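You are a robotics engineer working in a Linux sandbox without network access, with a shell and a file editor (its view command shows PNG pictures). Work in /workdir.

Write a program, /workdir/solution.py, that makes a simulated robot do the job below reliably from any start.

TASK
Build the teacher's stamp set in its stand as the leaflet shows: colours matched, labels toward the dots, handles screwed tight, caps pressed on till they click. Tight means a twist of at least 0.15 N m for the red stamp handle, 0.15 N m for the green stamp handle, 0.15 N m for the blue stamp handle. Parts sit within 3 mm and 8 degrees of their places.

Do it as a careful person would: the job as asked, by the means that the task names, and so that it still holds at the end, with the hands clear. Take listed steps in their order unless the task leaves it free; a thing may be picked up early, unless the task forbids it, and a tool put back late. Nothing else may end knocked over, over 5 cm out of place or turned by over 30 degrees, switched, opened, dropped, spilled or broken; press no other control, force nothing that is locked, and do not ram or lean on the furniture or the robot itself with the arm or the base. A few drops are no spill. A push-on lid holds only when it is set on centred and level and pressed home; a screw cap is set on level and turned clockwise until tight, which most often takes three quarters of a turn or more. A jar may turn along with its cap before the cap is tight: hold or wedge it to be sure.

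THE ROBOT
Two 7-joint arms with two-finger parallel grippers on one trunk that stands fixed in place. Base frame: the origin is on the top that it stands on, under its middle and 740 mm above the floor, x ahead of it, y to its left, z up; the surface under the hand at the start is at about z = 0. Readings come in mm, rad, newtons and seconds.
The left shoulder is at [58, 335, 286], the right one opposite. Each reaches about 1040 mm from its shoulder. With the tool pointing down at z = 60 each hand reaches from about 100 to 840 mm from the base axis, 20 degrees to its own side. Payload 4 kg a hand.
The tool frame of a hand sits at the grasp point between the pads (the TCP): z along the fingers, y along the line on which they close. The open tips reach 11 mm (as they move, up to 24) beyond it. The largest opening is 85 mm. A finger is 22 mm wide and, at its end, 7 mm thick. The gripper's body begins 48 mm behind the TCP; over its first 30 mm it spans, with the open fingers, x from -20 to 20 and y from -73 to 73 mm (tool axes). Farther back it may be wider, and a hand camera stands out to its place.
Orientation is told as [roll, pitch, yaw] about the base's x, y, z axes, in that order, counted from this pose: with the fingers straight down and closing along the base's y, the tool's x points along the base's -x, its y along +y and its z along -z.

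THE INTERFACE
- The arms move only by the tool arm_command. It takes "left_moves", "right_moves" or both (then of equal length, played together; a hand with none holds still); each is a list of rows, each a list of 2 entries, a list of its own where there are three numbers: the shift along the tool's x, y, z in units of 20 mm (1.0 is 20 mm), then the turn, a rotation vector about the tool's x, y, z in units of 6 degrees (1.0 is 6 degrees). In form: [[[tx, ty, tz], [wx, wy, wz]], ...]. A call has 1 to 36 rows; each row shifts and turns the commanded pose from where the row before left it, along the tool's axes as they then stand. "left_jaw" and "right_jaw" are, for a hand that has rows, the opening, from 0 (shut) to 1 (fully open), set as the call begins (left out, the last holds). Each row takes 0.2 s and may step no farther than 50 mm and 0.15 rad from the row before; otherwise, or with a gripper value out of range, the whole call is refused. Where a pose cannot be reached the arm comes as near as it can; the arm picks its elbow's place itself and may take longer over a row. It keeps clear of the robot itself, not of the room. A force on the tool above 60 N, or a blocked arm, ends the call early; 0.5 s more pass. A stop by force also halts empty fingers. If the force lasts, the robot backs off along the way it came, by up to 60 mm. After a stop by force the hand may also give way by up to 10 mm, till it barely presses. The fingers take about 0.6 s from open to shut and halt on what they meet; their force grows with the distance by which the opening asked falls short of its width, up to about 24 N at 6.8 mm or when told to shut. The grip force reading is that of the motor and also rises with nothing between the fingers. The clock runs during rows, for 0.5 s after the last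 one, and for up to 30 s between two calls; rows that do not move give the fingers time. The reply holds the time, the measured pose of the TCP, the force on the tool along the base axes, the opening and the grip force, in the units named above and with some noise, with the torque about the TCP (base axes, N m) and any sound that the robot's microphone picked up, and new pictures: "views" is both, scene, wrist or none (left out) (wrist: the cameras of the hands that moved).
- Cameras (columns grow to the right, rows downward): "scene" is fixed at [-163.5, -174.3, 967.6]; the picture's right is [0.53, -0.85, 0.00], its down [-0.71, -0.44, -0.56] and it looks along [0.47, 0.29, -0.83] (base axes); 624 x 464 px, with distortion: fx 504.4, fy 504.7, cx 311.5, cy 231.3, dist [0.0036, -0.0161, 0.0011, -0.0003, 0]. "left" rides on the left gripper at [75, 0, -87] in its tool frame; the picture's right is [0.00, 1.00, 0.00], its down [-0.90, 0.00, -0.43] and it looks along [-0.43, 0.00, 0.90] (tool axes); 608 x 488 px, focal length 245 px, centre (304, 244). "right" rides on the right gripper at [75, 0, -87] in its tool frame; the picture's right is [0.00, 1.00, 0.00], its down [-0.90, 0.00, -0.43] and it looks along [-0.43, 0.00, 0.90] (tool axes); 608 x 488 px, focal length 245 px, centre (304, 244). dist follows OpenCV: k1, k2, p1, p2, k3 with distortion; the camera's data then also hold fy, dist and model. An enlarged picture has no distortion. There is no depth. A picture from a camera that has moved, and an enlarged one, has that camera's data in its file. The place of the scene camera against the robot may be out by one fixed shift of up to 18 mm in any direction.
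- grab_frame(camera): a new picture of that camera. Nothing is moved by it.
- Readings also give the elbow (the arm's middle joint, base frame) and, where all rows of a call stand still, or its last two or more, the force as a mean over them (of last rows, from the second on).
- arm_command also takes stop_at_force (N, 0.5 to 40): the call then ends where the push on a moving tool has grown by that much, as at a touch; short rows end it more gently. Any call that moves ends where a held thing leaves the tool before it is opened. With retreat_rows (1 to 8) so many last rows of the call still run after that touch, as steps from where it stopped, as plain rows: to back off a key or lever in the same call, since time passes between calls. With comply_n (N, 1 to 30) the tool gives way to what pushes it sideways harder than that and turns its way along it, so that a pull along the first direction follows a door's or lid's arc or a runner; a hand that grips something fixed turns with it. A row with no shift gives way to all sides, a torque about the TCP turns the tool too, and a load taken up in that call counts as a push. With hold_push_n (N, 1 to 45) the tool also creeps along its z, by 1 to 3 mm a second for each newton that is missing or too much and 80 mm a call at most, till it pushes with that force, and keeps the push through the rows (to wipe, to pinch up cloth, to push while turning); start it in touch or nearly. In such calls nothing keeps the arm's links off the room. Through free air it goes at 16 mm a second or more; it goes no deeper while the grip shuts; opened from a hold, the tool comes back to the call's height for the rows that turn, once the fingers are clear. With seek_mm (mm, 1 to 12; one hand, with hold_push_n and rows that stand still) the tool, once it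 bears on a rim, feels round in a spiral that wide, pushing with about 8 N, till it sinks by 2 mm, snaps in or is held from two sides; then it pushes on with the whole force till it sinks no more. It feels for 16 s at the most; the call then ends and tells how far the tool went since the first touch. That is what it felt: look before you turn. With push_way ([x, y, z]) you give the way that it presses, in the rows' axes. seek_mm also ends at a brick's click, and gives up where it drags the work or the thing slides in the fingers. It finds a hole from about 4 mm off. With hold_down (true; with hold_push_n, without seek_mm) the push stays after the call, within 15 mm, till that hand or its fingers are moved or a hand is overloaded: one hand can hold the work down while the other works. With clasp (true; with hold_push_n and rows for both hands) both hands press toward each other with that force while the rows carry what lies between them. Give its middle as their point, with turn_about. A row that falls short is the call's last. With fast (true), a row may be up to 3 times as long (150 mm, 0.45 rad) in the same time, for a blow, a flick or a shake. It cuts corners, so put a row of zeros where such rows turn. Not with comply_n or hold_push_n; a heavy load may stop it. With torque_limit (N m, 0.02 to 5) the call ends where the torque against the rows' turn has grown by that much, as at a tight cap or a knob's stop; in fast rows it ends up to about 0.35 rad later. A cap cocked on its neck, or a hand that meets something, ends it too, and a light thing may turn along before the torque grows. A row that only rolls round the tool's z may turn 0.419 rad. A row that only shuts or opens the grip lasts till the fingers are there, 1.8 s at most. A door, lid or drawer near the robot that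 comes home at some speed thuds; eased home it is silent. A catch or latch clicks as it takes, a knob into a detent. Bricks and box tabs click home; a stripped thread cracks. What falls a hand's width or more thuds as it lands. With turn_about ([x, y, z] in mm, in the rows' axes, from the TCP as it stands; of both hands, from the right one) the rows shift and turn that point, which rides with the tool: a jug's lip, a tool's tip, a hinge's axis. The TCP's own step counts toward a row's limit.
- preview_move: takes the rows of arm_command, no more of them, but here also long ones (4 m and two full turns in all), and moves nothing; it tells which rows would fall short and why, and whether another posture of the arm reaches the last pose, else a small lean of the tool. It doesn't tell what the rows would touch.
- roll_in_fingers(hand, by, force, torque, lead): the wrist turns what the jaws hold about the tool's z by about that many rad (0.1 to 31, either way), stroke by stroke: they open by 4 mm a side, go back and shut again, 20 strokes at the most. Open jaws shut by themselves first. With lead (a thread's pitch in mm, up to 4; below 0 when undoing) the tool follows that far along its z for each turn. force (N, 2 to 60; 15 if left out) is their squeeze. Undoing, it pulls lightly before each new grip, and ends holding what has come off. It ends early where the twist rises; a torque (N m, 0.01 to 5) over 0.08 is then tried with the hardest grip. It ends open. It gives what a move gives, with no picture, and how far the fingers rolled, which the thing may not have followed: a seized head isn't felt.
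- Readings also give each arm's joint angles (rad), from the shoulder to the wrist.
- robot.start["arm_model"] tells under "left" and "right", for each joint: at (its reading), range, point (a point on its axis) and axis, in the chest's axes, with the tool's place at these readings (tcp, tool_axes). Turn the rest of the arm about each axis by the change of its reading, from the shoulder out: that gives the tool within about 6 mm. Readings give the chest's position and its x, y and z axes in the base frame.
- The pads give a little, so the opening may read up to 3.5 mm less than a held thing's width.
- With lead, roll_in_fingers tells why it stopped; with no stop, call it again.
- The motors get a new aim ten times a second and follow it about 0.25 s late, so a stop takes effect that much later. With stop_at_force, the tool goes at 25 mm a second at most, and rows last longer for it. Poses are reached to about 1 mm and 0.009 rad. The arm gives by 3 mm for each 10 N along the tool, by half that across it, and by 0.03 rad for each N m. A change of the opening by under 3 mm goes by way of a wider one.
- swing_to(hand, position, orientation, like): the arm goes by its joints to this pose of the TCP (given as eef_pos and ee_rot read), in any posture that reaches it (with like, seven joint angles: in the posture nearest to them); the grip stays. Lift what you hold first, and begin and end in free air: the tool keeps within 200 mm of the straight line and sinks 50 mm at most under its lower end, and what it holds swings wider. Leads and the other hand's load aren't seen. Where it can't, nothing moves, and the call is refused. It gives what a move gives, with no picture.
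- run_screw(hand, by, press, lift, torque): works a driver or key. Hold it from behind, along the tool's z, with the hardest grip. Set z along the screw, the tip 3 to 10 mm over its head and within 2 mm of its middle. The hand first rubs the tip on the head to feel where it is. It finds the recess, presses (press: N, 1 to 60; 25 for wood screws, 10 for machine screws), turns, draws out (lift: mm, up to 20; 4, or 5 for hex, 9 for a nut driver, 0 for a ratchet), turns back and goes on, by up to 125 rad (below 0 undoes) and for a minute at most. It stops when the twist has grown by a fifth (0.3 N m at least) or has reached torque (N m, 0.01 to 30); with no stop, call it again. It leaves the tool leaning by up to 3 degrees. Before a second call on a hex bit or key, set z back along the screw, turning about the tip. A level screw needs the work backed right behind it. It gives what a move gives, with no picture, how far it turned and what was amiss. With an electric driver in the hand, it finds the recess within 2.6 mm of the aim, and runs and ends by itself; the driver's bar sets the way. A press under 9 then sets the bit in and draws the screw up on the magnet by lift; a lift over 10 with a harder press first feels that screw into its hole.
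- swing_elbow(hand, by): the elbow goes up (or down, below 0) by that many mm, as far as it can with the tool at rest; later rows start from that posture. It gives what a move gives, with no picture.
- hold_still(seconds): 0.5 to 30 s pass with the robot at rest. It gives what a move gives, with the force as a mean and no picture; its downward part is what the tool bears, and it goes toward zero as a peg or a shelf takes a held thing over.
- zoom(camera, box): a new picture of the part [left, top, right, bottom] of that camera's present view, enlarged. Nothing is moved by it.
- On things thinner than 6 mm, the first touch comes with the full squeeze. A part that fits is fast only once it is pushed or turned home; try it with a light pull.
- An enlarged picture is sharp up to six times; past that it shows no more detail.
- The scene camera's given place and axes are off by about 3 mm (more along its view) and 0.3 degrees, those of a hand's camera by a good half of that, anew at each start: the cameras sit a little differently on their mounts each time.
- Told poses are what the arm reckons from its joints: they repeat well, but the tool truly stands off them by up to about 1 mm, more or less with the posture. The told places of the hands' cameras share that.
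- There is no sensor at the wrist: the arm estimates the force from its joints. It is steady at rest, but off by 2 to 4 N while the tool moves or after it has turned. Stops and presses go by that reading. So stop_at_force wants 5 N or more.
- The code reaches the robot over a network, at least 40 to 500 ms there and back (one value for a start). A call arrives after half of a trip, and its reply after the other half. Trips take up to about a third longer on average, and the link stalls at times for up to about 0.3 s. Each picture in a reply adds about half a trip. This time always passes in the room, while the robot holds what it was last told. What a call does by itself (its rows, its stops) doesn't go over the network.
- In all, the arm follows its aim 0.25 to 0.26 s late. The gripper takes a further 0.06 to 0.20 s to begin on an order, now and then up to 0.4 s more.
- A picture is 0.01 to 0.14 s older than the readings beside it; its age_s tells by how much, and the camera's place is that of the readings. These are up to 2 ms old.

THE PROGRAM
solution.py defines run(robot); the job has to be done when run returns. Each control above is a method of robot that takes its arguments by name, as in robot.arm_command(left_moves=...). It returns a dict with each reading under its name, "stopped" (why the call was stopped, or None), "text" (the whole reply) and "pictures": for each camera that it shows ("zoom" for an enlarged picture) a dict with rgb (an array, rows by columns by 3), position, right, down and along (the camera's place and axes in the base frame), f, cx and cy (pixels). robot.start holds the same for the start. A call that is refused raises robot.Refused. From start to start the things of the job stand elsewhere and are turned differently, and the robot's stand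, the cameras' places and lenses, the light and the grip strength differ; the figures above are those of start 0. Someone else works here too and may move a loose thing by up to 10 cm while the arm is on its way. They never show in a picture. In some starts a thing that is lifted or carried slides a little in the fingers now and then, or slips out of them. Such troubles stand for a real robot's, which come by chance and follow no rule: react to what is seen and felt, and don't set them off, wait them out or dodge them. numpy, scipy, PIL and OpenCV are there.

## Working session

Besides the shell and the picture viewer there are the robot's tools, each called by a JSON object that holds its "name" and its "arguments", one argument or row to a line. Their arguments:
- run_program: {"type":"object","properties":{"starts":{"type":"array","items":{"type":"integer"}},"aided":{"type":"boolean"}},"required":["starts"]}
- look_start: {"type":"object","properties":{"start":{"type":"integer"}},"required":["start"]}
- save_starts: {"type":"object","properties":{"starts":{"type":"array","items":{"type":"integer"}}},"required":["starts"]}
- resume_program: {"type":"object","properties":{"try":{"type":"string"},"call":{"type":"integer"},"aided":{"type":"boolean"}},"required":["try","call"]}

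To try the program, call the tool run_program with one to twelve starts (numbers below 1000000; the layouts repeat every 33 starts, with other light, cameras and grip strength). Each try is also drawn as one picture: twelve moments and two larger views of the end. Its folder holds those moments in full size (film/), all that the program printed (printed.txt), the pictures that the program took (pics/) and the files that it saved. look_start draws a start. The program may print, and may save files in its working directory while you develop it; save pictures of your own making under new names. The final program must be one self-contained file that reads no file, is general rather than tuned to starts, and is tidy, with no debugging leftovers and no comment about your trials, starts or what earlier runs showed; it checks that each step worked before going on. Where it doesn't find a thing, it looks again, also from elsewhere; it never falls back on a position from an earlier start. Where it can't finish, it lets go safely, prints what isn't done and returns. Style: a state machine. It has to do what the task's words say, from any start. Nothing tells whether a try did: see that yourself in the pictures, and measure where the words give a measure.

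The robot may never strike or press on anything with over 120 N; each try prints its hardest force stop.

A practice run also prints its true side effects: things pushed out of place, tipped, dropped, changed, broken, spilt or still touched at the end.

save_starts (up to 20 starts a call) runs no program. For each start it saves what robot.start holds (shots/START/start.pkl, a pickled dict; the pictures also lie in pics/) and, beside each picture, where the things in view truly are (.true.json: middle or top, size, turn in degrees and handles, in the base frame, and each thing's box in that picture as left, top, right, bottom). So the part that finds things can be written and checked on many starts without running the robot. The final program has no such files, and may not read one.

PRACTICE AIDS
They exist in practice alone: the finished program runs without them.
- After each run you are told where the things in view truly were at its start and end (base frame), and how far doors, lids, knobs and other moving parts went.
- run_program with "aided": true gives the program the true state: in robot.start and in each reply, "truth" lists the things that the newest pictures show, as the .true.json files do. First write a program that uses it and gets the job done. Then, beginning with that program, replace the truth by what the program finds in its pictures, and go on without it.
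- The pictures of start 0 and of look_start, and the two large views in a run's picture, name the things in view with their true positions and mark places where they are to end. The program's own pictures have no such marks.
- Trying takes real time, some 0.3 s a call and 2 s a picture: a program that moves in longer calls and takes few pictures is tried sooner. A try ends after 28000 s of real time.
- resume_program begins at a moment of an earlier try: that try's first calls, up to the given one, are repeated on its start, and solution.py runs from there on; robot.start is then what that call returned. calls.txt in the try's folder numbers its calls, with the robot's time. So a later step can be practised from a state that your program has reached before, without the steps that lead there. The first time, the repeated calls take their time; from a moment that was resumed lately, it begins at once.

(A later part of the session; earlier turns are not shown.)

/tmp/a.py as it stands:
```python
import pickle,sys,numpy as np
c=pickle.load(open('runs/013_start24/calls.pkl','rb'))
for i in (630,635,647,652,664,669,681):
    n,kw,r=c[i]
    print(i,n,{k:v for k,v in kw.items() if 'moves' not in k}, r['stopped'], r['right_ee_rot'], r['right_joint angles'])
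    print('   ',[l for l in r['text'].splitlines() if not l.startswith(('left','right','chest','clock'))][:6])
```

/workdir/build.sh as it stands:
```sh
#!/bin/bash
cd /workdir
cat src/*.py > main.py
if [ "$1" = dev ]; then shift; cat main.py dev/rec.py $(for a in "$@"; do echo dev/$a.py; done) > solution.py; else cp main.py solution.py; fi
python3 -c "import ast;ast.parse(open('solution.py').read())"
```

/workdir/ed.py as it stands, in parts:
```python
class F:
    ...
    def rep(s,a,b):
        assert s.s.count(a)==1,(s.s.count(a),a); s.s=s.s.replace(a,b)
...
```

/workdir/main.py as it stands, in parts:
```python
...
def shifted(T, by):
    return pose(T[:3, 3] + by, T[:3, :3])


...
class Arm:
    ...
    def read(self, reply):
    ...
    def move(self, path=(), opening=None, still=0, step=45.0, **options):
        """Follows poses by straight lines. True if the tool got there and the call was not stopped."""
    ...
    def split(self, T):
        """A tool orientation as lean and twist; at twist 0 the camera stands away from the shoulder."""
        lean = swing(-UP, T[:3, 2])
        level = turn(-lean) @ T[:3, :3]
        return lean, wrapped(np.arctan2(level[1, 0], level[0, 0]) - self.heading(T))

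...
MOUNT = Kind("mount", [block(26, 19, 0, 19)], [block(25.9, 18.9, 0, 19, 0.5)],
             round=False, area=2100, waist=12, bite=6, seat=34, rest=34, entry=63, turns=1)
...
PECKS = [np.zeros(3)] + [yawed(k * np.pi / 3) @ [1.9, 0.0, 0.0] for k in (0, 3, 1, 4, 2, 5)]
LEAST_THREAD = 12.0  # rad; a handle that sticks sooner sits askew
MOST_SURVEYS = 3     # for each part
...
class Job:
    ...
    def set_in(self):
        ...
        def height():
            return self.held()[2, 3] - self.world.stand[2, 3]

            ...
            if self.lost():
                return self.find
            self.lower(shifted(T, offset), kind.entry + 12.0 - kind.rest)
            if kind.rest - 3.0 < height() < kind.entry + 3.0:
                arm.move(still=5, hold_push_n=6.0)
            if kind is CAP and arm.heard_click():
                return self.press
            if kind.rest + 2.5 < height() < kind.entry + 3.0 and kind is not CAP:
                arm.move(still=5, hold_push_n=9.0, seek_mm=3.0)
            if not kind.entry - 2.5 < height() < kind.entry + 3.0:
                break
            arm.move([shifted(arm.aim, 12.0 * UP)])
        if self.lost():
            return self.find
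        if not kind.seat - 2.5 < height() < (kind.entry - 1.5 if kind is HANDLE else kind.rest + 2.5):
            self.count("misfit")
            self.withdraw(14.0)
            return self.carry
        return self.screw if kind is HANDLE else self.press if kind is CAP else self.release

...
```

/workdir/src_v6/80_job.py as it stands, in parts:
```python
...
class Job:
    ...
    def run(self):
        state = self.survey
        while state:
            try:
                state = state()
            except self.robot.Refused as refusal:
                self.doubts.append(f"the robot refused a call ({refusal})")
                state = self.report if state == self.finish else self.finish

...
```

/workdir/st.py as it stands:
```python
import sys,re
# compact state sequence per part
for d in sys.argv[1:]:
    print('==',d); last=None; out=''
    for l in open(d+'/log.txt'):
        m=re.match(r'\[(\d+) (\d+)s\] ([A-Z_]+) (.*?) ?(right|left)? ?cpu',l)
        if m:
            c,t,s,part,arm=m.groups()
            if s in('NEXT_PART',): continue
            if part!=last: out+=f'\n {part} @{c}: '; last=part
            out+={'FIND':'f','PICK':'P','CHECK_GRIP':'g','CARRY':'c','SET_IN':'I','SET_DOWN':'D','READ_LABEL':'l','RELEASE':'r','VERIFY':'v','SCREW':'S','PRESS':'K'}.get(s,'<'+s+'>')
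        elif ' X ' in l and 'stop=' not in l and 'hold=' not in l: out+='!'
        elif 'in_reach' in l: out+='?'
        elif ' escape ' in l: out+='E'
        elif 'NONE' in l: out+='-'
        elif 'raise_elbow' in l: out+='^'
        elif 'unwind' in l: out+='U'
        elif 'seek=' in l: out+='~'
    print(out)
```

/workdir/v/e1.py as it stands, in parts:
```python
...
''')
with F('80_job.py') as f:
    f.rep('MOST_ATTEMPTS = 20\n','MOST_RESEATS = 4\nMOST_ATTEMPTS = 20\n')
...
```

```bash
cd /workdir; grep -n "entry\|rest" src/55_parts.py | head; python - <<'E'
import glob,re
caps=[];mounts=[]
for f in sorted(glob.glob('runs/0[12][0-9]_*/log.txt')):
    if f<'runs/013': continue
    L=open(f).read().split('\n')
    for i,l in enumerate(L):
        m=re.search(r'SET_IN (\w+) (cap|mount|die|handle|pad)',l)
        if not m: continue
        seq=[]
        for k in L[i+1:i+40]:
            s=re.search(r'\] ([A-Z_]{4,}) ',k)
            if s and s.group(1)!='PRESS': end=s.group(1); break
            if s: seq.append('|'); continue
            h=re.search(r'togoal \[ *(\S+) +(\S+?) *\] h (\S+)',k)
            if h and ('hold' in k or 'TOUCH' in k or 'force on' in k): seq.append(('s' if 'seek' in k else 'h' if 'hold' in k else 't')+h.group(3)+('!' if 'snap' in k or 'click' in k else ''))
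        (caps if m.group(2)=='cap' else mounts if m.group(2)=='mount' else []).append((f[5:-8],m.group(1),' '.join(seq),end))
import collections
print(len(caps),len(mounts))
for c in caps:
    if c[0]>'020': print(c[0][4:],c[1][0],c[2])
print()
for c in mounts:
    if c[3]!='RELEASE': print(c)
E
```

```text
27:    rest: float     # the same before it is screwed or pressed home
28:    entry: float    # the same where it first meets what it goes into or onto
59:           round=False, area=1400, waist=13, bite=3, seat=22, rest=22, entry=30, turns=2)
61:             round=False, area=2100, waist=12, bite=6, seat=34, rest=34, entry=63, turns=1)
63:              round=True, area=900, waist=37, bite=9, seat=53, rest=56, entry=63, turns=16)
65:           round=True, area=280, waist=7, bite=4, seat=99, rest=100, entry=105, turns=16)
67:           round=False, area=900, waist=15, bite=4, seat=22, rest=22, entry=30, turns=4)
137:    """The point nearest to the rays through the outlines' middles, and how far the farthest ray passes from it."""
234:def resting_turns(kind):
264:        for rotation in resting_turns(kind):
133 157
start134 b t101.6 h101.5 | h100.6!
start134 g t101.9 h101.7 | h100.4!
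start134 r t104.3! h100.4 |
start143 b t101.1 h100.9 | h99.9!
start143 g t100.6! h100.1 |
start143 r t100.6! h100.2 |
start146 b t99.5! h98.9 |
start146 g t100.0! h99.8 |
start146 r t100.3! h100.1 |
start152 b t101.3 h101.0 | h99.3!
start152 g t99.8! h99.3 |
start152 r t100.4! h100.1 |
start155 b t101.8 h101.6 | h97.6!
start155 g t105.2! h104.9 |
start155 r t101.4 h101.2 | h99.9!
start157 b t101.4! h100.4 |
start157 g t100.9! h100.5 |
start157 r t102.3 h102.2 | h100.8!
start158 b t100.8 h100.6 | h98.3!
start158 g t101.2 h101.0 | h100.0!
start158 r t100.4! h100.1 |
start159 b t101.3 h99.8! |
start159 g t101.6 h101.3 | h100.6!
start159 r t101.9 h101.7 | h100.8!
start160 b t101.1 h100.9 | h99.9!
start160 g t101.0 h100.6 | h99.5!
start160 r t99.9! h99.6 |
start164 b t100.4! h99.9 |
start164 g t100.1! h99.7 |
start164 r t101.3 h101.1 | h100.2!
start173 b t100.4! h100.1 |
start155 r t101.1 h100.8 | h99.1!
start201 b t101.2 h101.0 | h99.9!
start201 g t102.0 h101.7 | h100.7!
start201 r t101.9 h101.7 | h100.5!
start203 b t101.1 h100.9 | h99.9!
start203 g t101.3 h101.1 | h99.8!
start203 r t101.6 h101.5 | h100.3!
start204 b t101.0 h100.9 | h99.5!
start204 g t101.6 h101.4 | h100.3!
start204 r t101.5 h101.3 | h100.2!
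start206 b t101.4 h101.3 | h100.2!
start206 g t101.8 h101.4 | h99.4!
start206 r t101.6 h101.4 | h100.1!
start211 b t101.9 h101.5 | h100.6!
start211 g t101.3 h101.1 | h99.8!
start211 r t101.4 h101.0 | h100.0!
start214 b t105.4 h105.2 t105.4 h105.2 t104.5 h101.0 | h100.0!
start214 g t106.6 h106.4 t106.5 h106.0 t106.8 h106.5 t106.6 h106.3 t101.0! h100.9 |
start214 r t106.0 h105.7 t102.1 h101.8 | h99.7 h95.1
start214 r t103.1 h100.8 | h95.8!
start220 b t100.6 h100.4 | h99.1!
start220 g t101.4 h100.1! |
start220 r t101.4 h101.2 | h100.2!
start221 b t100.7! h100.7 |
start221 g t104.3 h101.6 | h98.2!
start221 r t101.2 h101.0 | h100.0!
start227 b t101.3 h101.0 | h99.9!
start227 g t102.4 h101.2! |
start227 r t102.2 h102.0 | h101.0!
start228 b t101.1 h100.9 | h99.6!
start228 g t101.4 h101.3 | h100.0!
start228 r t101.9 h101.7 | h100.3!
start229 b t101.1 h100.9 | h99.7!
start229 g t101.0 h100.9 | h99.8!
start229 r t101.3 h101.1 | h99.8!

('013_start24', 'blue', 't57.7 h57.6 s39.1', 'CARRY')
('013_start30', 'green', 't39.7 h39.5 s39.7', 'CARRY')
('015_start106', 'blue', 't58.7 h58.6 s38.8', 'CARRY')
('020_start159', 'green', 't57.8 h57.7 s38.8', 'CARRY')
('020_start159', 'green', 't58.5 h58.3 s39.3', 'CARRY')
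('020_start159', 'red', 't44.4 h44.1 s39.5', 'CARRY')
('024_start214', 'blue', 't57.9 h57.8 s38.8', 'CARRY')
('024_start214', 'blue', 't58.3 h58.1 s38.9', 'CARRY')
('024_start214', 'blue', 't58.2 h58.1 s39.1', 'CARRY')
('024_start214', 'blue', 't58.5 h58.4 s38.5', 'CARRY')
('024_start214', 'blue', 't58.5 h58.4 s39.5', 'CARRY')
('024_start214', 'blue', 't58.7 h58.6 s39.7', 'CARRY')
('024_start228', 'blue', 't58.2 h58.1 s39.4', 'CARRY')
```

```bash
cd /workdir; sed -n 60,223p src/20_arm.py; cat dev/rec.py; grep -n "TIME_CAP" dev/*.py
```

```text
        self.upper_length = np.linalg.norm(points[3] - points[1])
        self.fore_length = np.linalg.norm(points[5] - points[3])
        self.hand_length = np.linalg.norm(tool[:3, 3] - points[5])
        self.turn_sign, self.roll_sign = np.sign(axes[0, 2]), -np.sign(axes[6] @ tool[:3, 2])
        self.inward = -np.sign(self.shoulder[1])
        self.heard = []
        self.read(start)
        self.aim = self.pose
        self.camera = Camera(start["pictures"][side], self.pose)

    def read(self, reply):
        side = self.side
        self.pose = pose(reply[side + "_eef_pos"],
                         Rotation.from_euler("xyz", reply[side + "_ee_rot"]).as_matrix() @ TOOL_DOWN)
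        self.opening = reply[side + "_opening"]
        self.joints, self.elbow = np.array(reply[side + "_joint angles"]), np.array(reply[side + "_elbow"])
        self.stopped = reply["stopped"] or ""
        self.heard += [line for line in reply["text"].splitlines() if line.startswith("heard")]

    @property
    def wound(self):
        """How far the upper arm or the forearm is twisted from its usual posture."""
        return max(abs(self.joints[2]), abs(self.joints[4]) - 0.6)

    def heard_click(self):
        return any("snap" in sound or "click" in sound for sound in self.heard)

    def move(self, path=(), opening=None, still=0, step=45.0, **options):
        """Follows poses by straight lines. True if the tool got there and the call was not stopped."""
        poses = subdivided(self.aim, path, step) + [None] * still
        while poses:
            batch, poses = poses[:MAX_ROWS], poses[MAX_ROWS:]
            rows = []
            for goal in batch:
                rows.append(STILL_ROW if goal is None else row_between(self.aim, goal))
                self.aim = self.aim if goal is None else goal
            arguments = dict(options, **{self.side + "_moves": rows})
            if opening is not None:
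                arguments[self.side + "_jaw"] = float(np.clip(opening / FULL_OPENING, 0.0, 1.0))
            self.read(self.robot.arm_command(**arguments))
            distance, spin = gap(self.aim, self.pose)
            if self.stopped or distance > 1.8 or spin > 0.015:
                self.aim = self.pose
            if self.stopped or distance > 6.0 or spin > 0.04:
                return False
        return True

    def set_fingers(self, opening):
        if abs(self.opening - opening) > 1.0:
            self.move(opening=opening, still=4)

    def roll(self, by, **options):
        """Turns what the fingers hold, stroke by stroke. Gives the angle that they rolled."""
        reply = self.robot.roll_in_fingers(hand=self.side, by=by, **options)
        self.read(reply)
        self.aim = self.pose
        return reply["fingers rolled"]

    def raise_elbow(self):
        rise = self.elbow_of(self.pose)[2] - self.elbow[2]
        if rise > 3.0:
            self.read(self.robot.swing_elbow(hand=self.side, by=float(rise + 5.0)))
            self.aim = self.pose

    def unwind(self, T):
        """Swings the joints into their usual posture for a pose of the tool."""
        first, last = self.turn_sign * self.heading(T), self.roll_sign * self.split(T)[1]
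        angles = Rotation.from_matrix(T[:3, :3] @ TOOL_DOWN).as_euler("xyz")
        with contextlib.suppress(self.robot.Refused):
            self.read(self.robot.swing_to(hand=self.side, position=T[:3, 3].tolist(), orientation=angles.tolist(),
                                          like=[float(first), 0.3, 0.0, 1.5, 0.0, 1.4, float(last)]))
        self.aim = self.pose

    def in_reach(self, path):
        """Asks the robot whether it can follow the poses from where it stands."""
        poses = [self.aim] + path[::-1][::1 + len(path) // MAX_ROWS][::-1]
        rows = [row_between(A, B) for A, B in zip(poses, poses[1:])]
        try:
            return "fall short" not in self.robot.preview_move(**{self.side + "_moves": rows})["text"]
        except self.robot.Refused:
            return False

    def wrist_of(self, T):
        return T[:3, 3] - self.hand_length * T[:3, 2]

    def heading(self, T):
        wrist = self.wrist_of(T) - self.shoulder
        return np.arctan2(wrist[1], wrist[0])

    def split(self, T):
        """A tool orientation as lean and twist; at twist 0 the camera stands away from the shoulder."""
        lean = swing(-UP, T[:3, 2])
        level = turn(-lean) @ T[:3, :3]
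        return lean, wrapped(np.arctan2(level[1, 0], level[0, 0]) - self.heading(T))

    def joined(self, position, lean, twist):
        T = pose(position, turn(lean) @ TOOL_DOWN)
        return pose(position, turn(lean) @ yawed(self.heading(T) + np.pi + twist) @ TOOL_DOWN)

    def elbow_of(self, T):
        line = self.wrist_of(T) - self.shoulder
        span = np.linalg.norm(line)
        along = (span ** 2 + self.upper_length ** 2 - self.fore_length ** 2) / (2 * span)
        line = line / span
        return (self.shoulder + along * line
                + np.sqrt(max(self.upper_length ** 2 - along ** 2, 0.0)) * unit(UP - line[2] * line))

    def strain(self, T):
        """0 for an easy pose, growing toward the joints' ends; infinite beyond them."""
        wrist = self.wrist_of(T)
        span = np.linalg.norm(wrist - self.shoulder)
        longest = self.upper_length + self.fore_length
        bend = np.arccos(np.clip(np.dot(unit(wrist - self.elbow_of(T)), T[:3, 2]), -1.0, 1.0))
        twist = abs(self.split(T)[1])
        if not 0.345 * longest < span < 0.985 * longest or bend > 1.95 or twist > 2.65:
            return np.inf
        return (max(0.0, 0.43 - span / longest) * 12 + max(0.0, span / longest - 0.92) * 15
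                + max(0.0, bend - 1.6, 0.5 - bend) * 2 + max(0.0, twist - 1.8))

    def strain_above(self, point):
        return self.strain(self.joined(point + 30.0 * UP, np.zeros(3), 0.0))

    def station(self, bearing, radius, height, twist, lean=0.0):
        """A pose that may lean outward, at a bearing from the shoulder that counts from ahead toward the other arm."""
        way = np.array([np.cos(bearing), self.inward * np.sin(bearing), 0.0])
        position = self.shoulder * [1, 1, 0] + radius * way + height * UP
        return self.joined(position, lean * np.cross(way, UP), self.inward * twist)

    def present_twist(self):
        """The twist, on the side of the last joint's dead zone where the arm really is."""
        twist = self.split(self.aim)[1]
        if abs(twist) > 2.4 and twist * self.roll_sign * self.joints[6] < -4.0:
            twist -= 2 * np.pi * np.sign(twist)
        return twist

    def sweep(self, start, goal, bow):
        """Poses on a bowed way to a goal that keep the wrist off the shoulder and out of the last joint's dead zone."""
        lean_a, twist_a = self.split(start)[0], self.present_twist()
        lean_b, twist_b = self.split(goal)
        a, b = start[:3, 3], goal[:3, 3]
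        spin = abs(twist_b - twist_a + wrapped(self.heading(goal) - self.heading(start)))
        count = int(np.ceil(max((np.linalg.norm(b - a) + 2 * np.linalg.norm(bow)) / 40.0,
                                np.hypot(spin, np.linalg.norm(lean_b - lean_a)) / 0.13, 1.0)))
        nearest = min([300.0] + [np.linalg.norm((self.wrist_of(T) - self.shoulder)[:2]) for T in (start, goal)])
        poses = []
        for step in np.linspace(0.0, 1.0, count + 1)[1:-1]:
            share = (1 - np.cos(np.pi * step)) / 2 if np.any(bow) else step
            position = a + share * (b - a) + np.sin(np.pi * step) * bow
            lean = lean_a + share * (lean_b - lean_a)
            out = (position + self.hand_length * turn(lean) @ UP - self.shoulder) * [1.0, 1.0, 0.0]
            position = position + unit(out) * max(0.0, nearest - np.linalg.norm(out))
            poses.append(self.joined(position, lean, twist_a + share * (twist_b - twist_a)))
        return poses + [goal]

    def look(self, at=None, reach=0.0):
        """A picture: the whole one, or one enlarged to show so many mm around a point."""
        if at is None:
            return View(self.robot.grab_frame(camera=self.side)["pictures"][self.side], self.camera, self.opening)
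        camera = self.camera
        local = apply(inverse(self.pose @ camera.mount), at)
        half = camera.size / 2 * np.clip(2 * camera.f * reach / local[2] / camera.size[1], 1 / 5.9, 0.99)
        middle = np.clip(camera.size / 2 + camera.f * local[:2] / local[2], half, camera.size - half)
        box = [int(round(value)) for value in (*(middle - half), *(middle + half))]
        return View(self.robot.zoom(camera=self.side, box=box)["pictures"]["zoom"], camera, self.opening)


import pickle, sys, time


def yaw_of(T):
    """The turn about the vertical that is left when the tilt is taken out."""
    level = turn(swing(T[:3, 2], UP)) @ T[:3, :3]
    return np.arctan2(level[1, 0], level[0, 0])


class Rec:
    """dev: records every call and reply"""
    def __init__(s, robot):
        s.r = robot; s.start = robot.start; s.Refused = robot.Refused; s.calls = []; s.t0 = time.time()
        s.calls.append(('start', {}, s.slim(robot.start)))
    def slim(s, rep):
        d = dict(rep); d['pictures'] = {k: {a: b for a, b in v.items() if a != 'rgb'} for k, v in rep.get('pictures', {}).items()}
        return d
    def __getattr__(s, name):
        f = getattr(s.r, name)
        def g(**kw):
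            t = time.time(); rep = f(**kw)
            d = s.slim(rep); d['real'] = time.time() - t
            s.calls.append((name, kw, d)); return rep
        return g
    def dump(s):
        pickle.dump(s.calls, open('calls.pkl', 'wb'))
dev/flip.py:4:TIME_CAP = 1500
dev/log.py:4:TIME_CAP = 2500
dev/log.py:89:            if job._now() > TIME_CAP and state and job.grip is None: state = job.finish; globals()['TIME_CAP'] = 1e9
dev/only.py:15:TIME_CAP = 800
dev/resume.py:5:TIME_CAP = SNAP['clock'] + 700.0
```

```bash
cd /workdir; python - <<'E'
from ed import F
with F('80_job.py') as f:
    f.rep('''LEAST_THREAD =''','''RUB = [np.array([x * (-1.0) ** y, y, 0.0]) for y in range(-2, 3) for x in (-2, 2)] + [np.zeros(3)]
LEAST_THREAD =''')
    f.rep('''                arm.move(still=5, hold_push_n=9.0, seek_mm=3.0)
            if not kind.entry - 2.5''','''                arm.move(still=5, hold_push_n=9.0, seek_mm=3.0)
            if kind is MOUNT and kind.rest + 2.5 < height() < kind.rest + 8.0:  # its skirt rides on the die's edge
                arm.move([shifted(arm.aim, way) for way in RUB], step=1.5, still=3, hold_push_n=6.0)
            if not kind.entry - 2.5''')
E
cat > dev/short.py <<'E'


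TIME_CAP = 1050
E
./build.sh dev log short; awk 'length>120' main.py | wc -l; tail -5 solution.py; sed -n 80,100p dev/log.py
```

```text
0
def HOOK(job, state):
    return None


TIME_CAP = 1050

def run(robot):
    rec = Rec(robot); job = Job(rec); L = _instrument(job, rec)
    state = job.survey
    try:
        while state:
            L(state.__name__.upper(), job.part or '', job.arm.side if job.arm else '', f"cpu {time.process_time():.0f} real {time.time()-rec.t0:.0f}")
            state = HOOK(job, state) or state
            state = state()
            if job._now() > TIME_CAP and state and job.grip is None: state = job.finish; globals()['TIME_CAP'] = 1e9
        L('END', f"real {time.time()-rec.t0:.0f}")
    except Exception:
        L(traceback.format_exc()); print('CRASH', traceback.format_exc()[-300:])
    rec.dump()


def HOOK(job, state):
    return None
```

{"name": "run_program", "arguments": {
  "starts": [214,199,159,146],
  "aided": true
}}

```text
start 214: the program ran to its end; ended at 1111 s after 552 calls; force stops 0; side effects: none; picture: runs/025_start214/film.png
truly, at the start (base frame, mm): stamp stand middle [426.0, 6.0, 15.0], turned 3.0 degrees; red stamp die middle [735.0, 260.0, 21.0], turned -21.0 degrees; red stamp mount middle [643.0, -93.0, 10.0], turned -2.0 degrees; green stamp die middle [728.0, 68.0, 25.0], turned 170.0 degrees; green stamp mount middle [735.0, 153.0, 14.0], turned 170.0 degrees; blue stamp die middle [812.0, -134.0, 21.0], turned 106.0 degrees; blue stamp mount middle [582.0, 86.0, 10.0], turned -66.0 degrees; small ink pad middle [221.0, -77.0, 11.0], turned 24.0 degrees; red stamp handle middle [119.0, -15.0, 34.0], turned -136.0 degrees; red picture cap middle [369.0, 134.0, 6.0],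 turned 160.0 degrees; green stamp handle middle [194.0, 23.0, 34.0], turned -47.0 degrees; green picture cap middle [121.0, 212.0, 6.0], turned -176.0 degrees; blue stamp handle middle [255.0, 171.0, 14.0], turned 150.0 degrees; blue picture cap middle [175.0, 106.0, 14.0], turned 77.0 degrees; stamp set leaflet middle [400.0, 291.0, 133.0], turned -3.0 degrees
truly, at the end (base frame, mm): stamp stand middle [426.0, 6.0, 15.0], turned 3.0 degrees; red stamp die middle [383.0, 56.0, 43.0], turned 3.0 degrees; red stamp mount middle [383.0, 57.0, 44.0], turned 3.0 degrees; green stamp die middle [466.0, 60.0, 43.0], turned -177.0 degrees; green stamp mount middle [466.0, 61.0, 43.0], turned 3.0 degrees; blue stamp mount middle [386.0, -27.0, 43.0], turned 4.0 degrees; small ink pad middle [221.0, -77.0, 11.0], turned 24.0 degrees; red stamp handle middle [119.0, -15.0, 34.0], turned -136.0 degrees; red picture cap middle [369.0, 134.0, 6.0], turned 160.0 degrees; green stamp handle middle [466.0, 60.0, 79.0], turned -115.0 degrees; green picture cap middle [121.0, 212.0, 6.0], turned -176.0 degrees; blue stamp handle middle [386.0, -28.0, 79.0], turned 49.0 degrees; blue picture cap middle [175.0, 106.0, 14.0], turned 77.0 degrees; stamp set leaflet middle [400.0, 291.0, 133.0], turned -3.0 degrees
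truly, parts that move: copier power switch turns from 0 (shut) to 50 (open) degrees: 50 at the start, 50 to 50 on the way, 50 at the end
Not done: the green handle is not in its place; the red handle is not in its place; the blue cap is not in its place; the green cap is not in its place; the red cap is not in its place; the ink pad is not in its place.

start 199: the program ran to its end; ended at 1057 s after 506 calls; force stops 0; side effects: none; picture: runs/025_start199/film.png
truly, at the start (base frame, mm): stamp stand middle [324.0, 125.0, 15.0], turned 91.0 degrees; red stamp die middle [295.0, -220.0, 25.0], turned -84.0 degrees; red stamp mount middle [404.0, -188.0, 14.0], turned 100.0 degrees; green stamp die middle [184.0, -222.0, 21.0], turned 154.0 degrees; green stamp mount middle [122.0, -65.0, 10.0], turned -69.0 degrees; blue stamp die middle [428.0, -116.0, 25.0], turned -69.0 degrees; blue stamp mount middle [437.0, -21.0, 10.0], turned -43.0 degrees; small ink pad middle [274.0, 369.0, 19.0], turned 121.0 degrees; red stamp handle middle [472.0, 250.0, 16.0], turned 112.0 degrees; red picture cap middle [197.0, 307.0, 6.0], turned 89.0 degrees; green stamp handle middle [377.0, 254.0, 34.0], turned 45.0 degrees; green picture cap middle [444.0, 313.0, 11.0], turned 127.0 degrees; blue stamp handle middle [527.0, 468.0, 26.0], turned -61.0 degrees; stamp set leaflet middle [590.0, 110.0, 133.0], turned -90.0 degrees; die tray middle [355.0, -165.0, 6.0], turned 0.0 degrees; handle board middle [338.0, 337.0, 10.0], turned -81.0 degrees
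truly, at the end (base frame, mm): stamp stand middle [324.0, 125.0, 15.0], turned 91.0 degrees; red stamp die middle [273.0, 83.0, 43.0], turned -89.0 degrees; red stamp mount middle [273.0, 83.0, 43.0], turned 90.0 degrees; green stamp mount middle [272.0, 166.0, 43.0], turned 92.0 degrees; blue stamp mount middle [357.0, 84.0, 43.0], turned 91.0 degrees; small ink pad middle [274.0, 369.0, 19.0], turned 121.0 degrees; red stamp handle middle [273.0, 83.0, 79.0], turned -5.0 degrees; red picture cap middle [197.0, 307.0, 6.0], turned 89.0 degrees; green stamp handle middle [272.0, 167.0, 79.0], turned 40.0 degrees; green picture cap middle [444.0, 313.0, 11.0], turned 127.0 degrees; blue stamp handle middle [357.0, 84.0, 79.0], turned -73.0 degrees; blue picture cap middle [357.0, 84.0, 105.0], turned -118.0 degrees; blue printed t-shirt middle [415.0, -387.0, 37.0], its own corners (two of the hem, then the upper outer ends) [[335.0, -395.0, 6.0], [408.0, -378.0, 5.0], [461.0, -487.0, 5.0], [359.0, -317.0, 5.0]], the middle of its top edge [507.0, -411.0, 6.0], 20% lying open; shirt tub middle [420.0, -400.0, 45.0], turned -90.0 degrees; die tray middle [356.0, -165.0, 6.0], turned 0.0 degrees; handle board middle [338.0, 337.0, 10.0], turned -81.0 degrees
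Not done: the blue cap is not in its place; the green cap is not in its place; the red cap is not in its place; the ink pad is not in its place.

start 159: the program ran to its end; ended at 1163 s after 520 calls; force stops 0; side effects: none; picture: runs/025_start159/film.png
truly, at the start (base frame, mm): stamp stand middle [230.0, 135.0, 15.0], turned -90.0 degrees; red stamp die middle [108.0, -74.0, 21.0], turned -18.0 degrees; red stamp mount middle [123.0, 7.0, 10.0], turned -27.0 degrees; green stamp die middle [167.0, -105.0, 25.0], turned -90.0 degrees; green stamp mount middle [235.0, -16.0, 10.0], turned 3.0 degrees; blue stamp die middle [181.0, -188.0, 25.0], turned -175.0 degrees; blue stamp mount middle [315.0, -207.0, 14.0], turned 19.0 degrees; small ink pad middle [231.0, 263.0, 19.0], turned 114.0 degrees; red stamp handle middle [309.0, 487.0, 26.0], turned 68.0 degrees; red picture cap middle [138.0, 291.0, 6.0], turned -147.0 degrees; blue stamp handle middle [361.0, 298.0, 26.0], turned -1.0 degrees; stamp set leaflet middle [500.0, 137.0, 133.0], turned -89.0 degrees; copier power switch middle [758.0, 410.0, 185.0], turned to 50.0 degrees (shut 0.0, open 50.0); handle board middle [250.0, 350.0, 10.0], turned -90.0 degrees; die tray middle [255.0, -165.0, 6.0], turned 0.0 degrees
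truly, at the end (base frame, mm): stamp stand middle [231.0, 136.0, 15.0], turned -89.0 degrees; red stamp die middle [282.0, 179.0, 43.0], turned -89.0 degrees; red stamp mount middle [283.0, 178.0, 43.0], turned -89.0 degrees; green stamp mount middle [283.0, 95.0, 43.0], turned -89.0 degrees; blue stamp mount middle [198.0, 178.0, 43.0], turned -88.0 degrees; small ink pad middle [231.0, 263.0, 19.0], turned 114.0 degrees; red stamp handle middle [282.0, 179.0, 79.0], turned -14.0 degrees; red picture cap middle [138.0, 291.0, 6.0], turned -147.0 degrees; green stamp handle middle [283.0, 95.0, 79.0], turned 178.0 degrees; green picture cap middle [97.0, 81.0, 6.0], turned 98.0 degrees; blue stamp handle middle [198.0, 178.0, 79.0], turned -85.0 degrees; blue picture cap middle [122.0, 415.0, 6.0], turned 125.0 degrees; blue printed t-shirt middle [315.0, -387.0, 37.0], its own corners (two of the hem, then the upper outer ends) [[235.0, -395.0, 6.0], [308.0, -378.0, 5.0], [361.0, -487.0, 5.0], [259.0, -317.0, 5.0]], the middle of its top edge [407.0, -411.0, 6.0], 20% lying open; shirt tub middle [320.0, -400.0, 45.0], turned -90.0 degrees; copier power switch middle [758.0, 410.0, 185.0], turned to 50.0 degrees (shut 0.0, open 50.0); die tray middle [255.0, -164.0, 6.0], turned 0.0 degrees
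truly, parts that move: copier power switch turns from 0 (shut) to 50 (open) degrees: 50 at the start, 50 to 50 on the way, 50 at the end
Not done: the red handle is not in its place; the blue cap is not in its place; the green cap is not in its place; the red cap is not in its place; the ink pad is not in its place.

start 146: the program ran to its end; ended at 1063 s after 481 calls; force stops 0; side effects: none; picture: runs/025_start146/film.png
truly, at the start (base frame, mm): stamp stand middle [307.0, 187.0, 15.0], turned -91.0 degrees; red stamp die middle [261.0, -132.0, 25.0], turned -56.0 degrees; red stamp mount middle [143.0, -187.0, 10.0], turned -54.0 degrees; green stamp die middle [376.0, 40.0, 21.0], turned 94.0 degrees; green stamp mount middle [103.0, -35.0, 10.0], turned 91.0 degrees; blue stamp die middle [297.0, 15.0, 21.0], turned 36.0 degrees; blue stamp mount middle [203.0, 13.0, 10.0], turned 174.0 degrees; small ink pad middle [240.0, 356.0, 17.0], turned -126.0 degrees; red stamp handle middle [471.0, 328.0, 14.0], turned 71.0 degrees; red picture cap middle [367.0, 573.0, 6.0], turned -62.0 degrees; green stamp handle middle [523.0, 529.0, 26.0], turned -83.0 degrees; green picture cap middle [444.0, 467.0, 14.0], turned 91.0 degrees; blue stamp handle middle [395.0, 448.0, 34.0], turned 83.0 degrees; blue picture cap middle [454.0, 418.0, 11.0], turned -118.0 degrees; stamp set leaflet middle [597.0, 149.0, 133.0], turned -90.0 degrees; die tray middle [355.0, -115.0, 6.0], turned 0.0 degrees
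truly, at the end (base frame, mm): stamp stand middle [303.0, 180.0, 15.0], turned -91.0 degrees; red stamp die middle [356.0, 222.0, 43.0], turned -91.0 degrees; red stamp mount middle [356.0, 222.0, 44.0], turned -91.0 degrees; green stamp mount middle [354.0, 138.0, 43.0], turned -90.0 degrees; blue stamp mount middle [271.0, 224.0, 43.0], turned -90.0 degrees; small ink pad middle [240.0, 356.0, 17.0], turned -126.0 degrees; red stamp handle middle [447.0, 107.0, 26.0], turned 110.0 degrees; red picture cap middle [367.0, 573.0, 6.0], turned -62.0 degrees; green stamp handle middle [354.0, 138.0, 79.0], turned -168.0 degrees; green picture cap middle [444.0, 467.0, 14.0], turned 91.0 degrees; blue stamp handle middle [271.0, 223.0, 79.0], turned -63.0 degrees; blue picture cap middle [454.0, 418.0, 11.0], turned -118.0 degrees; blue printed t-shirt middle [415.0, -337.0, 37.0], its own corners (two of the hem, then the upper outer ends) [[335.0, -345.0, 6.0], [408.0, -329.0, 5.0], [461.0, -437.0, 5.0], [359.0, -267.0, 5.0]], the middle of its top edge [507.0, -361.0, 6.0], 20% lying open; shirt tub middle [420.0, -350.0, 45.0], turned -90.0 degrees; handle board middle [350.0, 400.0, 10.0], turned -90.0 degrees; die tray middle [355.0, -115.0, 6.0], turned 0.0 degrees
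Not done: the red handle is not in its place; the blue cap is not in its place; the green cap is not in its place; the red cap is not in its place; the ink pad is not in its place.
```

```bash
cd /workdir; python st.py runs/025_* | cut -c1-100 | paste -s | fold -w 4000; grep -h -B1 -A1 "hold=6.0" runs/025_*/log.txt | grep -A1 "seek.* h 3[89]\." | cut -c1-150
```

```text
== runs/025_start146		  @0: <SURVEY>^^^<CALIBRATE>	 blue die @76: fPgcI~~cI~rv	 green die @124: fPgcI~~rv	 red die @161: fPgcIrv	 blue mount @194: flPgcI~rv	 green mount @234: flPflP^^gcIrv	 red mount @299: flPgcIrv	 blue handle @336: fPgcISv	 green handle @370: f^PgcISv	 red handle @409: f^PUgD^^^^^^fPgD^<FINISH><REPORT>	== runs/025_start159		  @0: <SURVEY><CALIBRATE>	 blue die @67: f^P^gcDfP^gcI~rv	 green die @134: fPgcI~rv	 red die @169: f^PgcI~rv	 blue mount @203: flPgc^I~rv	 green mount @245: flPgcI~cI~rv	 red mount @296: flflPgDfl^PgcIrv	 blue handle @379: fPgcISv	 green handle @418: fPgDfPgcISv	 red handle @482: f^PgcIS<FINISH>^<REPORT>	== runs/025_start199		  @0: <SURVEY><CALIBRATE>	 blue die @67: fPgcIrv	 green die @98: fP^gcIrv	 red die @134: fPgcIrv	 blue mount @165: flPgcIrv	 green mount @202: flPgcIrv	 red mount @239: flPUgDflPgcIrv	 blue handle @310: fPgcISv	 green handle @346: f^PgcISv	 red handle @382: f^PUgDfPgDfPgcISv	 blue cap @475: fPgcIK!<FINISH><REPORT>	== runs/025_start214		  @0: <SURVEY>^^^^^^^^^<CALIBRATE>^^	 blue die @100: ffPfPgDfPgcI~rv	 green die @179: fPgcI~rv	 red die @213: fPgDfPgDfPgcI~rv	 blue mount @299: flPgcIrv	 green mount @336: flPgcIrv	 red mount @373: flPgcI~rv	 blue handle @413: fPgD^fPgD^^fPgcISv	 green handle @511: ffPgcIS<FINISH><REPORT>
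[274 480s]    move r X hold=9.0 seek=3.0 at [283.8  96.5  69.4] w 52.0 F [-0.6, -0.9, -0.2] togoal [-2.  -0.4] h 38.9 it sank and bears again, or is h
[275 486s]    move r hold=6.0 at [284.1  96.5  69. ] off [ 0.3  0.  -0.4] w 52.0 F [-1.1, -1.4, 5.3] togoal [-1.7 -0.3] h 38.5  
--
[286 503s]    move r X hold=9.0 seek=3.0 at [284.2  96.4  69.4] w 52.0 F [1.2, 1.7, 0.5] togoal [-1.8  0.1] h 39.6 it sank and bears again, or is held
[287 508s]    move r hold=6.0 at [285.   96.2  64.7] off [ 0.8 -0.2 -4.7] w 52.0 F [2.2, -2.6, 5.6] togoal [-0.9  0.2] h 34.9  
```

```bash
cd /workdir; ./build.sh; rm -rf src_v7; cp -r src src_v7; cmp main.py solution.py; wc solution.py; grep -n "open(\|truth\|print(\|pickle\|layout\|HOOK\|TODO\|debug" solution.py; python -m pyflakes solution.py 2>&1 | head; head -40 solution.py; python - <<'E'
import random
random.seed(20261224)
out=[];seen=set()
while len(out)<36:
    n=random.randrange(1000,1000000)
    if len(seen)==33: seen=set()
    if n%33 not in seen: seen.add(n%33); out.append(n)
for i in range(0,36,12): print(out[i:i+12],[n%33 for n in out[i:i+12]])
E
```

```text
  2197  12894 108701 solution.py
2193:        print("Not done: " + "; ".join(undone) + "." if undone else "The stamp set is built.")
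python3.13: No module named pyflakes
"""Builds the teacher's stamp set in its stand: dies, mounts, handles, caps, ink pad.

Lengths are in mm and angles in rad. A pose is a 4 x 4 matrix in the base frame, unless its name says otherwise.
"""
import contextlib
import heapq
import itertools
from collections import Counter
from dataclasses import dataclass, field
from functools import cached_property

import cv2
import numpy as np
from scipy import ndimage
from scipy.optimize import differential_evolution
from scipy.spatial import cKDTree
from scipy.spatial.transform import Rotation

UP = np.array([0.0, 0.0, 1.0])
TOOL_DOWN = np.diag([-1.0, 1.0, -1.0])


# ---------------------------------------------------------------------------------------------------- geometry

def turn(vector):
    """Rotation matrix of a rotation vector."""
    return Rotation.from_rotvec(vector).as_matrix()


def turn_vector(matrix):
    return Rotation.from_matrix(matrix).as_rotvec()


def yawed(angle):
    return turn([0.0, 0.0, angle])


def pose(position=(0.0, 0.0, 0.0), rotation=None):
    out = np.eye(4)
    out[:3, 3] = position
[121071, 412754, 898981, 796310, 518685, 632147, 542356, 290091, 33227, 900843, 714960, 778609] [27, 23, 28, 20, 24, 32, 1, 21, 29, 9, 15, 7]
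[4939, 909886, 1015, 216054, 87554, 242976, 321717, 319425, 528532, 670742, 577019, 656264] [22, 10, 25, 3, 5, 30, 0, 18, 4, 17, 14, 26]
[39334, 564174, 259652, 403108, 215369, 96032, 645793, 355858, 331134, 121545, 74979, 196655] [31, 6, 8, 13, 11, 2, 16, 19, 12, 6, 3, 8]
```

```bash
cd /workdir; python - <<'E'
from ed import F
with F('80_job.py') as f:
    f.rep('''            except self.robot.Refused as refusal:
                self.doubts.append(f"the robot refused a call ({refusal})")
''','''            except (self.robot.Refused, LookupError, ValueError, cv2.error) as fault:
                self.doubts.append(f"the step '{state.__name__}' broke off ({fault})")
''')
E
./build.sh; rm -rf src_v7; cp -r src src_v7; cp solution.py v/solution_v7.py; sed -n '/    def run(self):/,/# Moves and looks/p' solution.py; python -c "import solution"
```

```text
    def run(self):
        state = self.survey
        while state:
            try:
                state = state()
            except (self.robot.Refused, LookupError, ValueError, cv2.error) as fault:
                self.doubts.append(f"the step '{state.__name__}' broke off ({fault})")
                state = self.report if state == self.finish else self.finish

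    # Moves and looks that the states share
```

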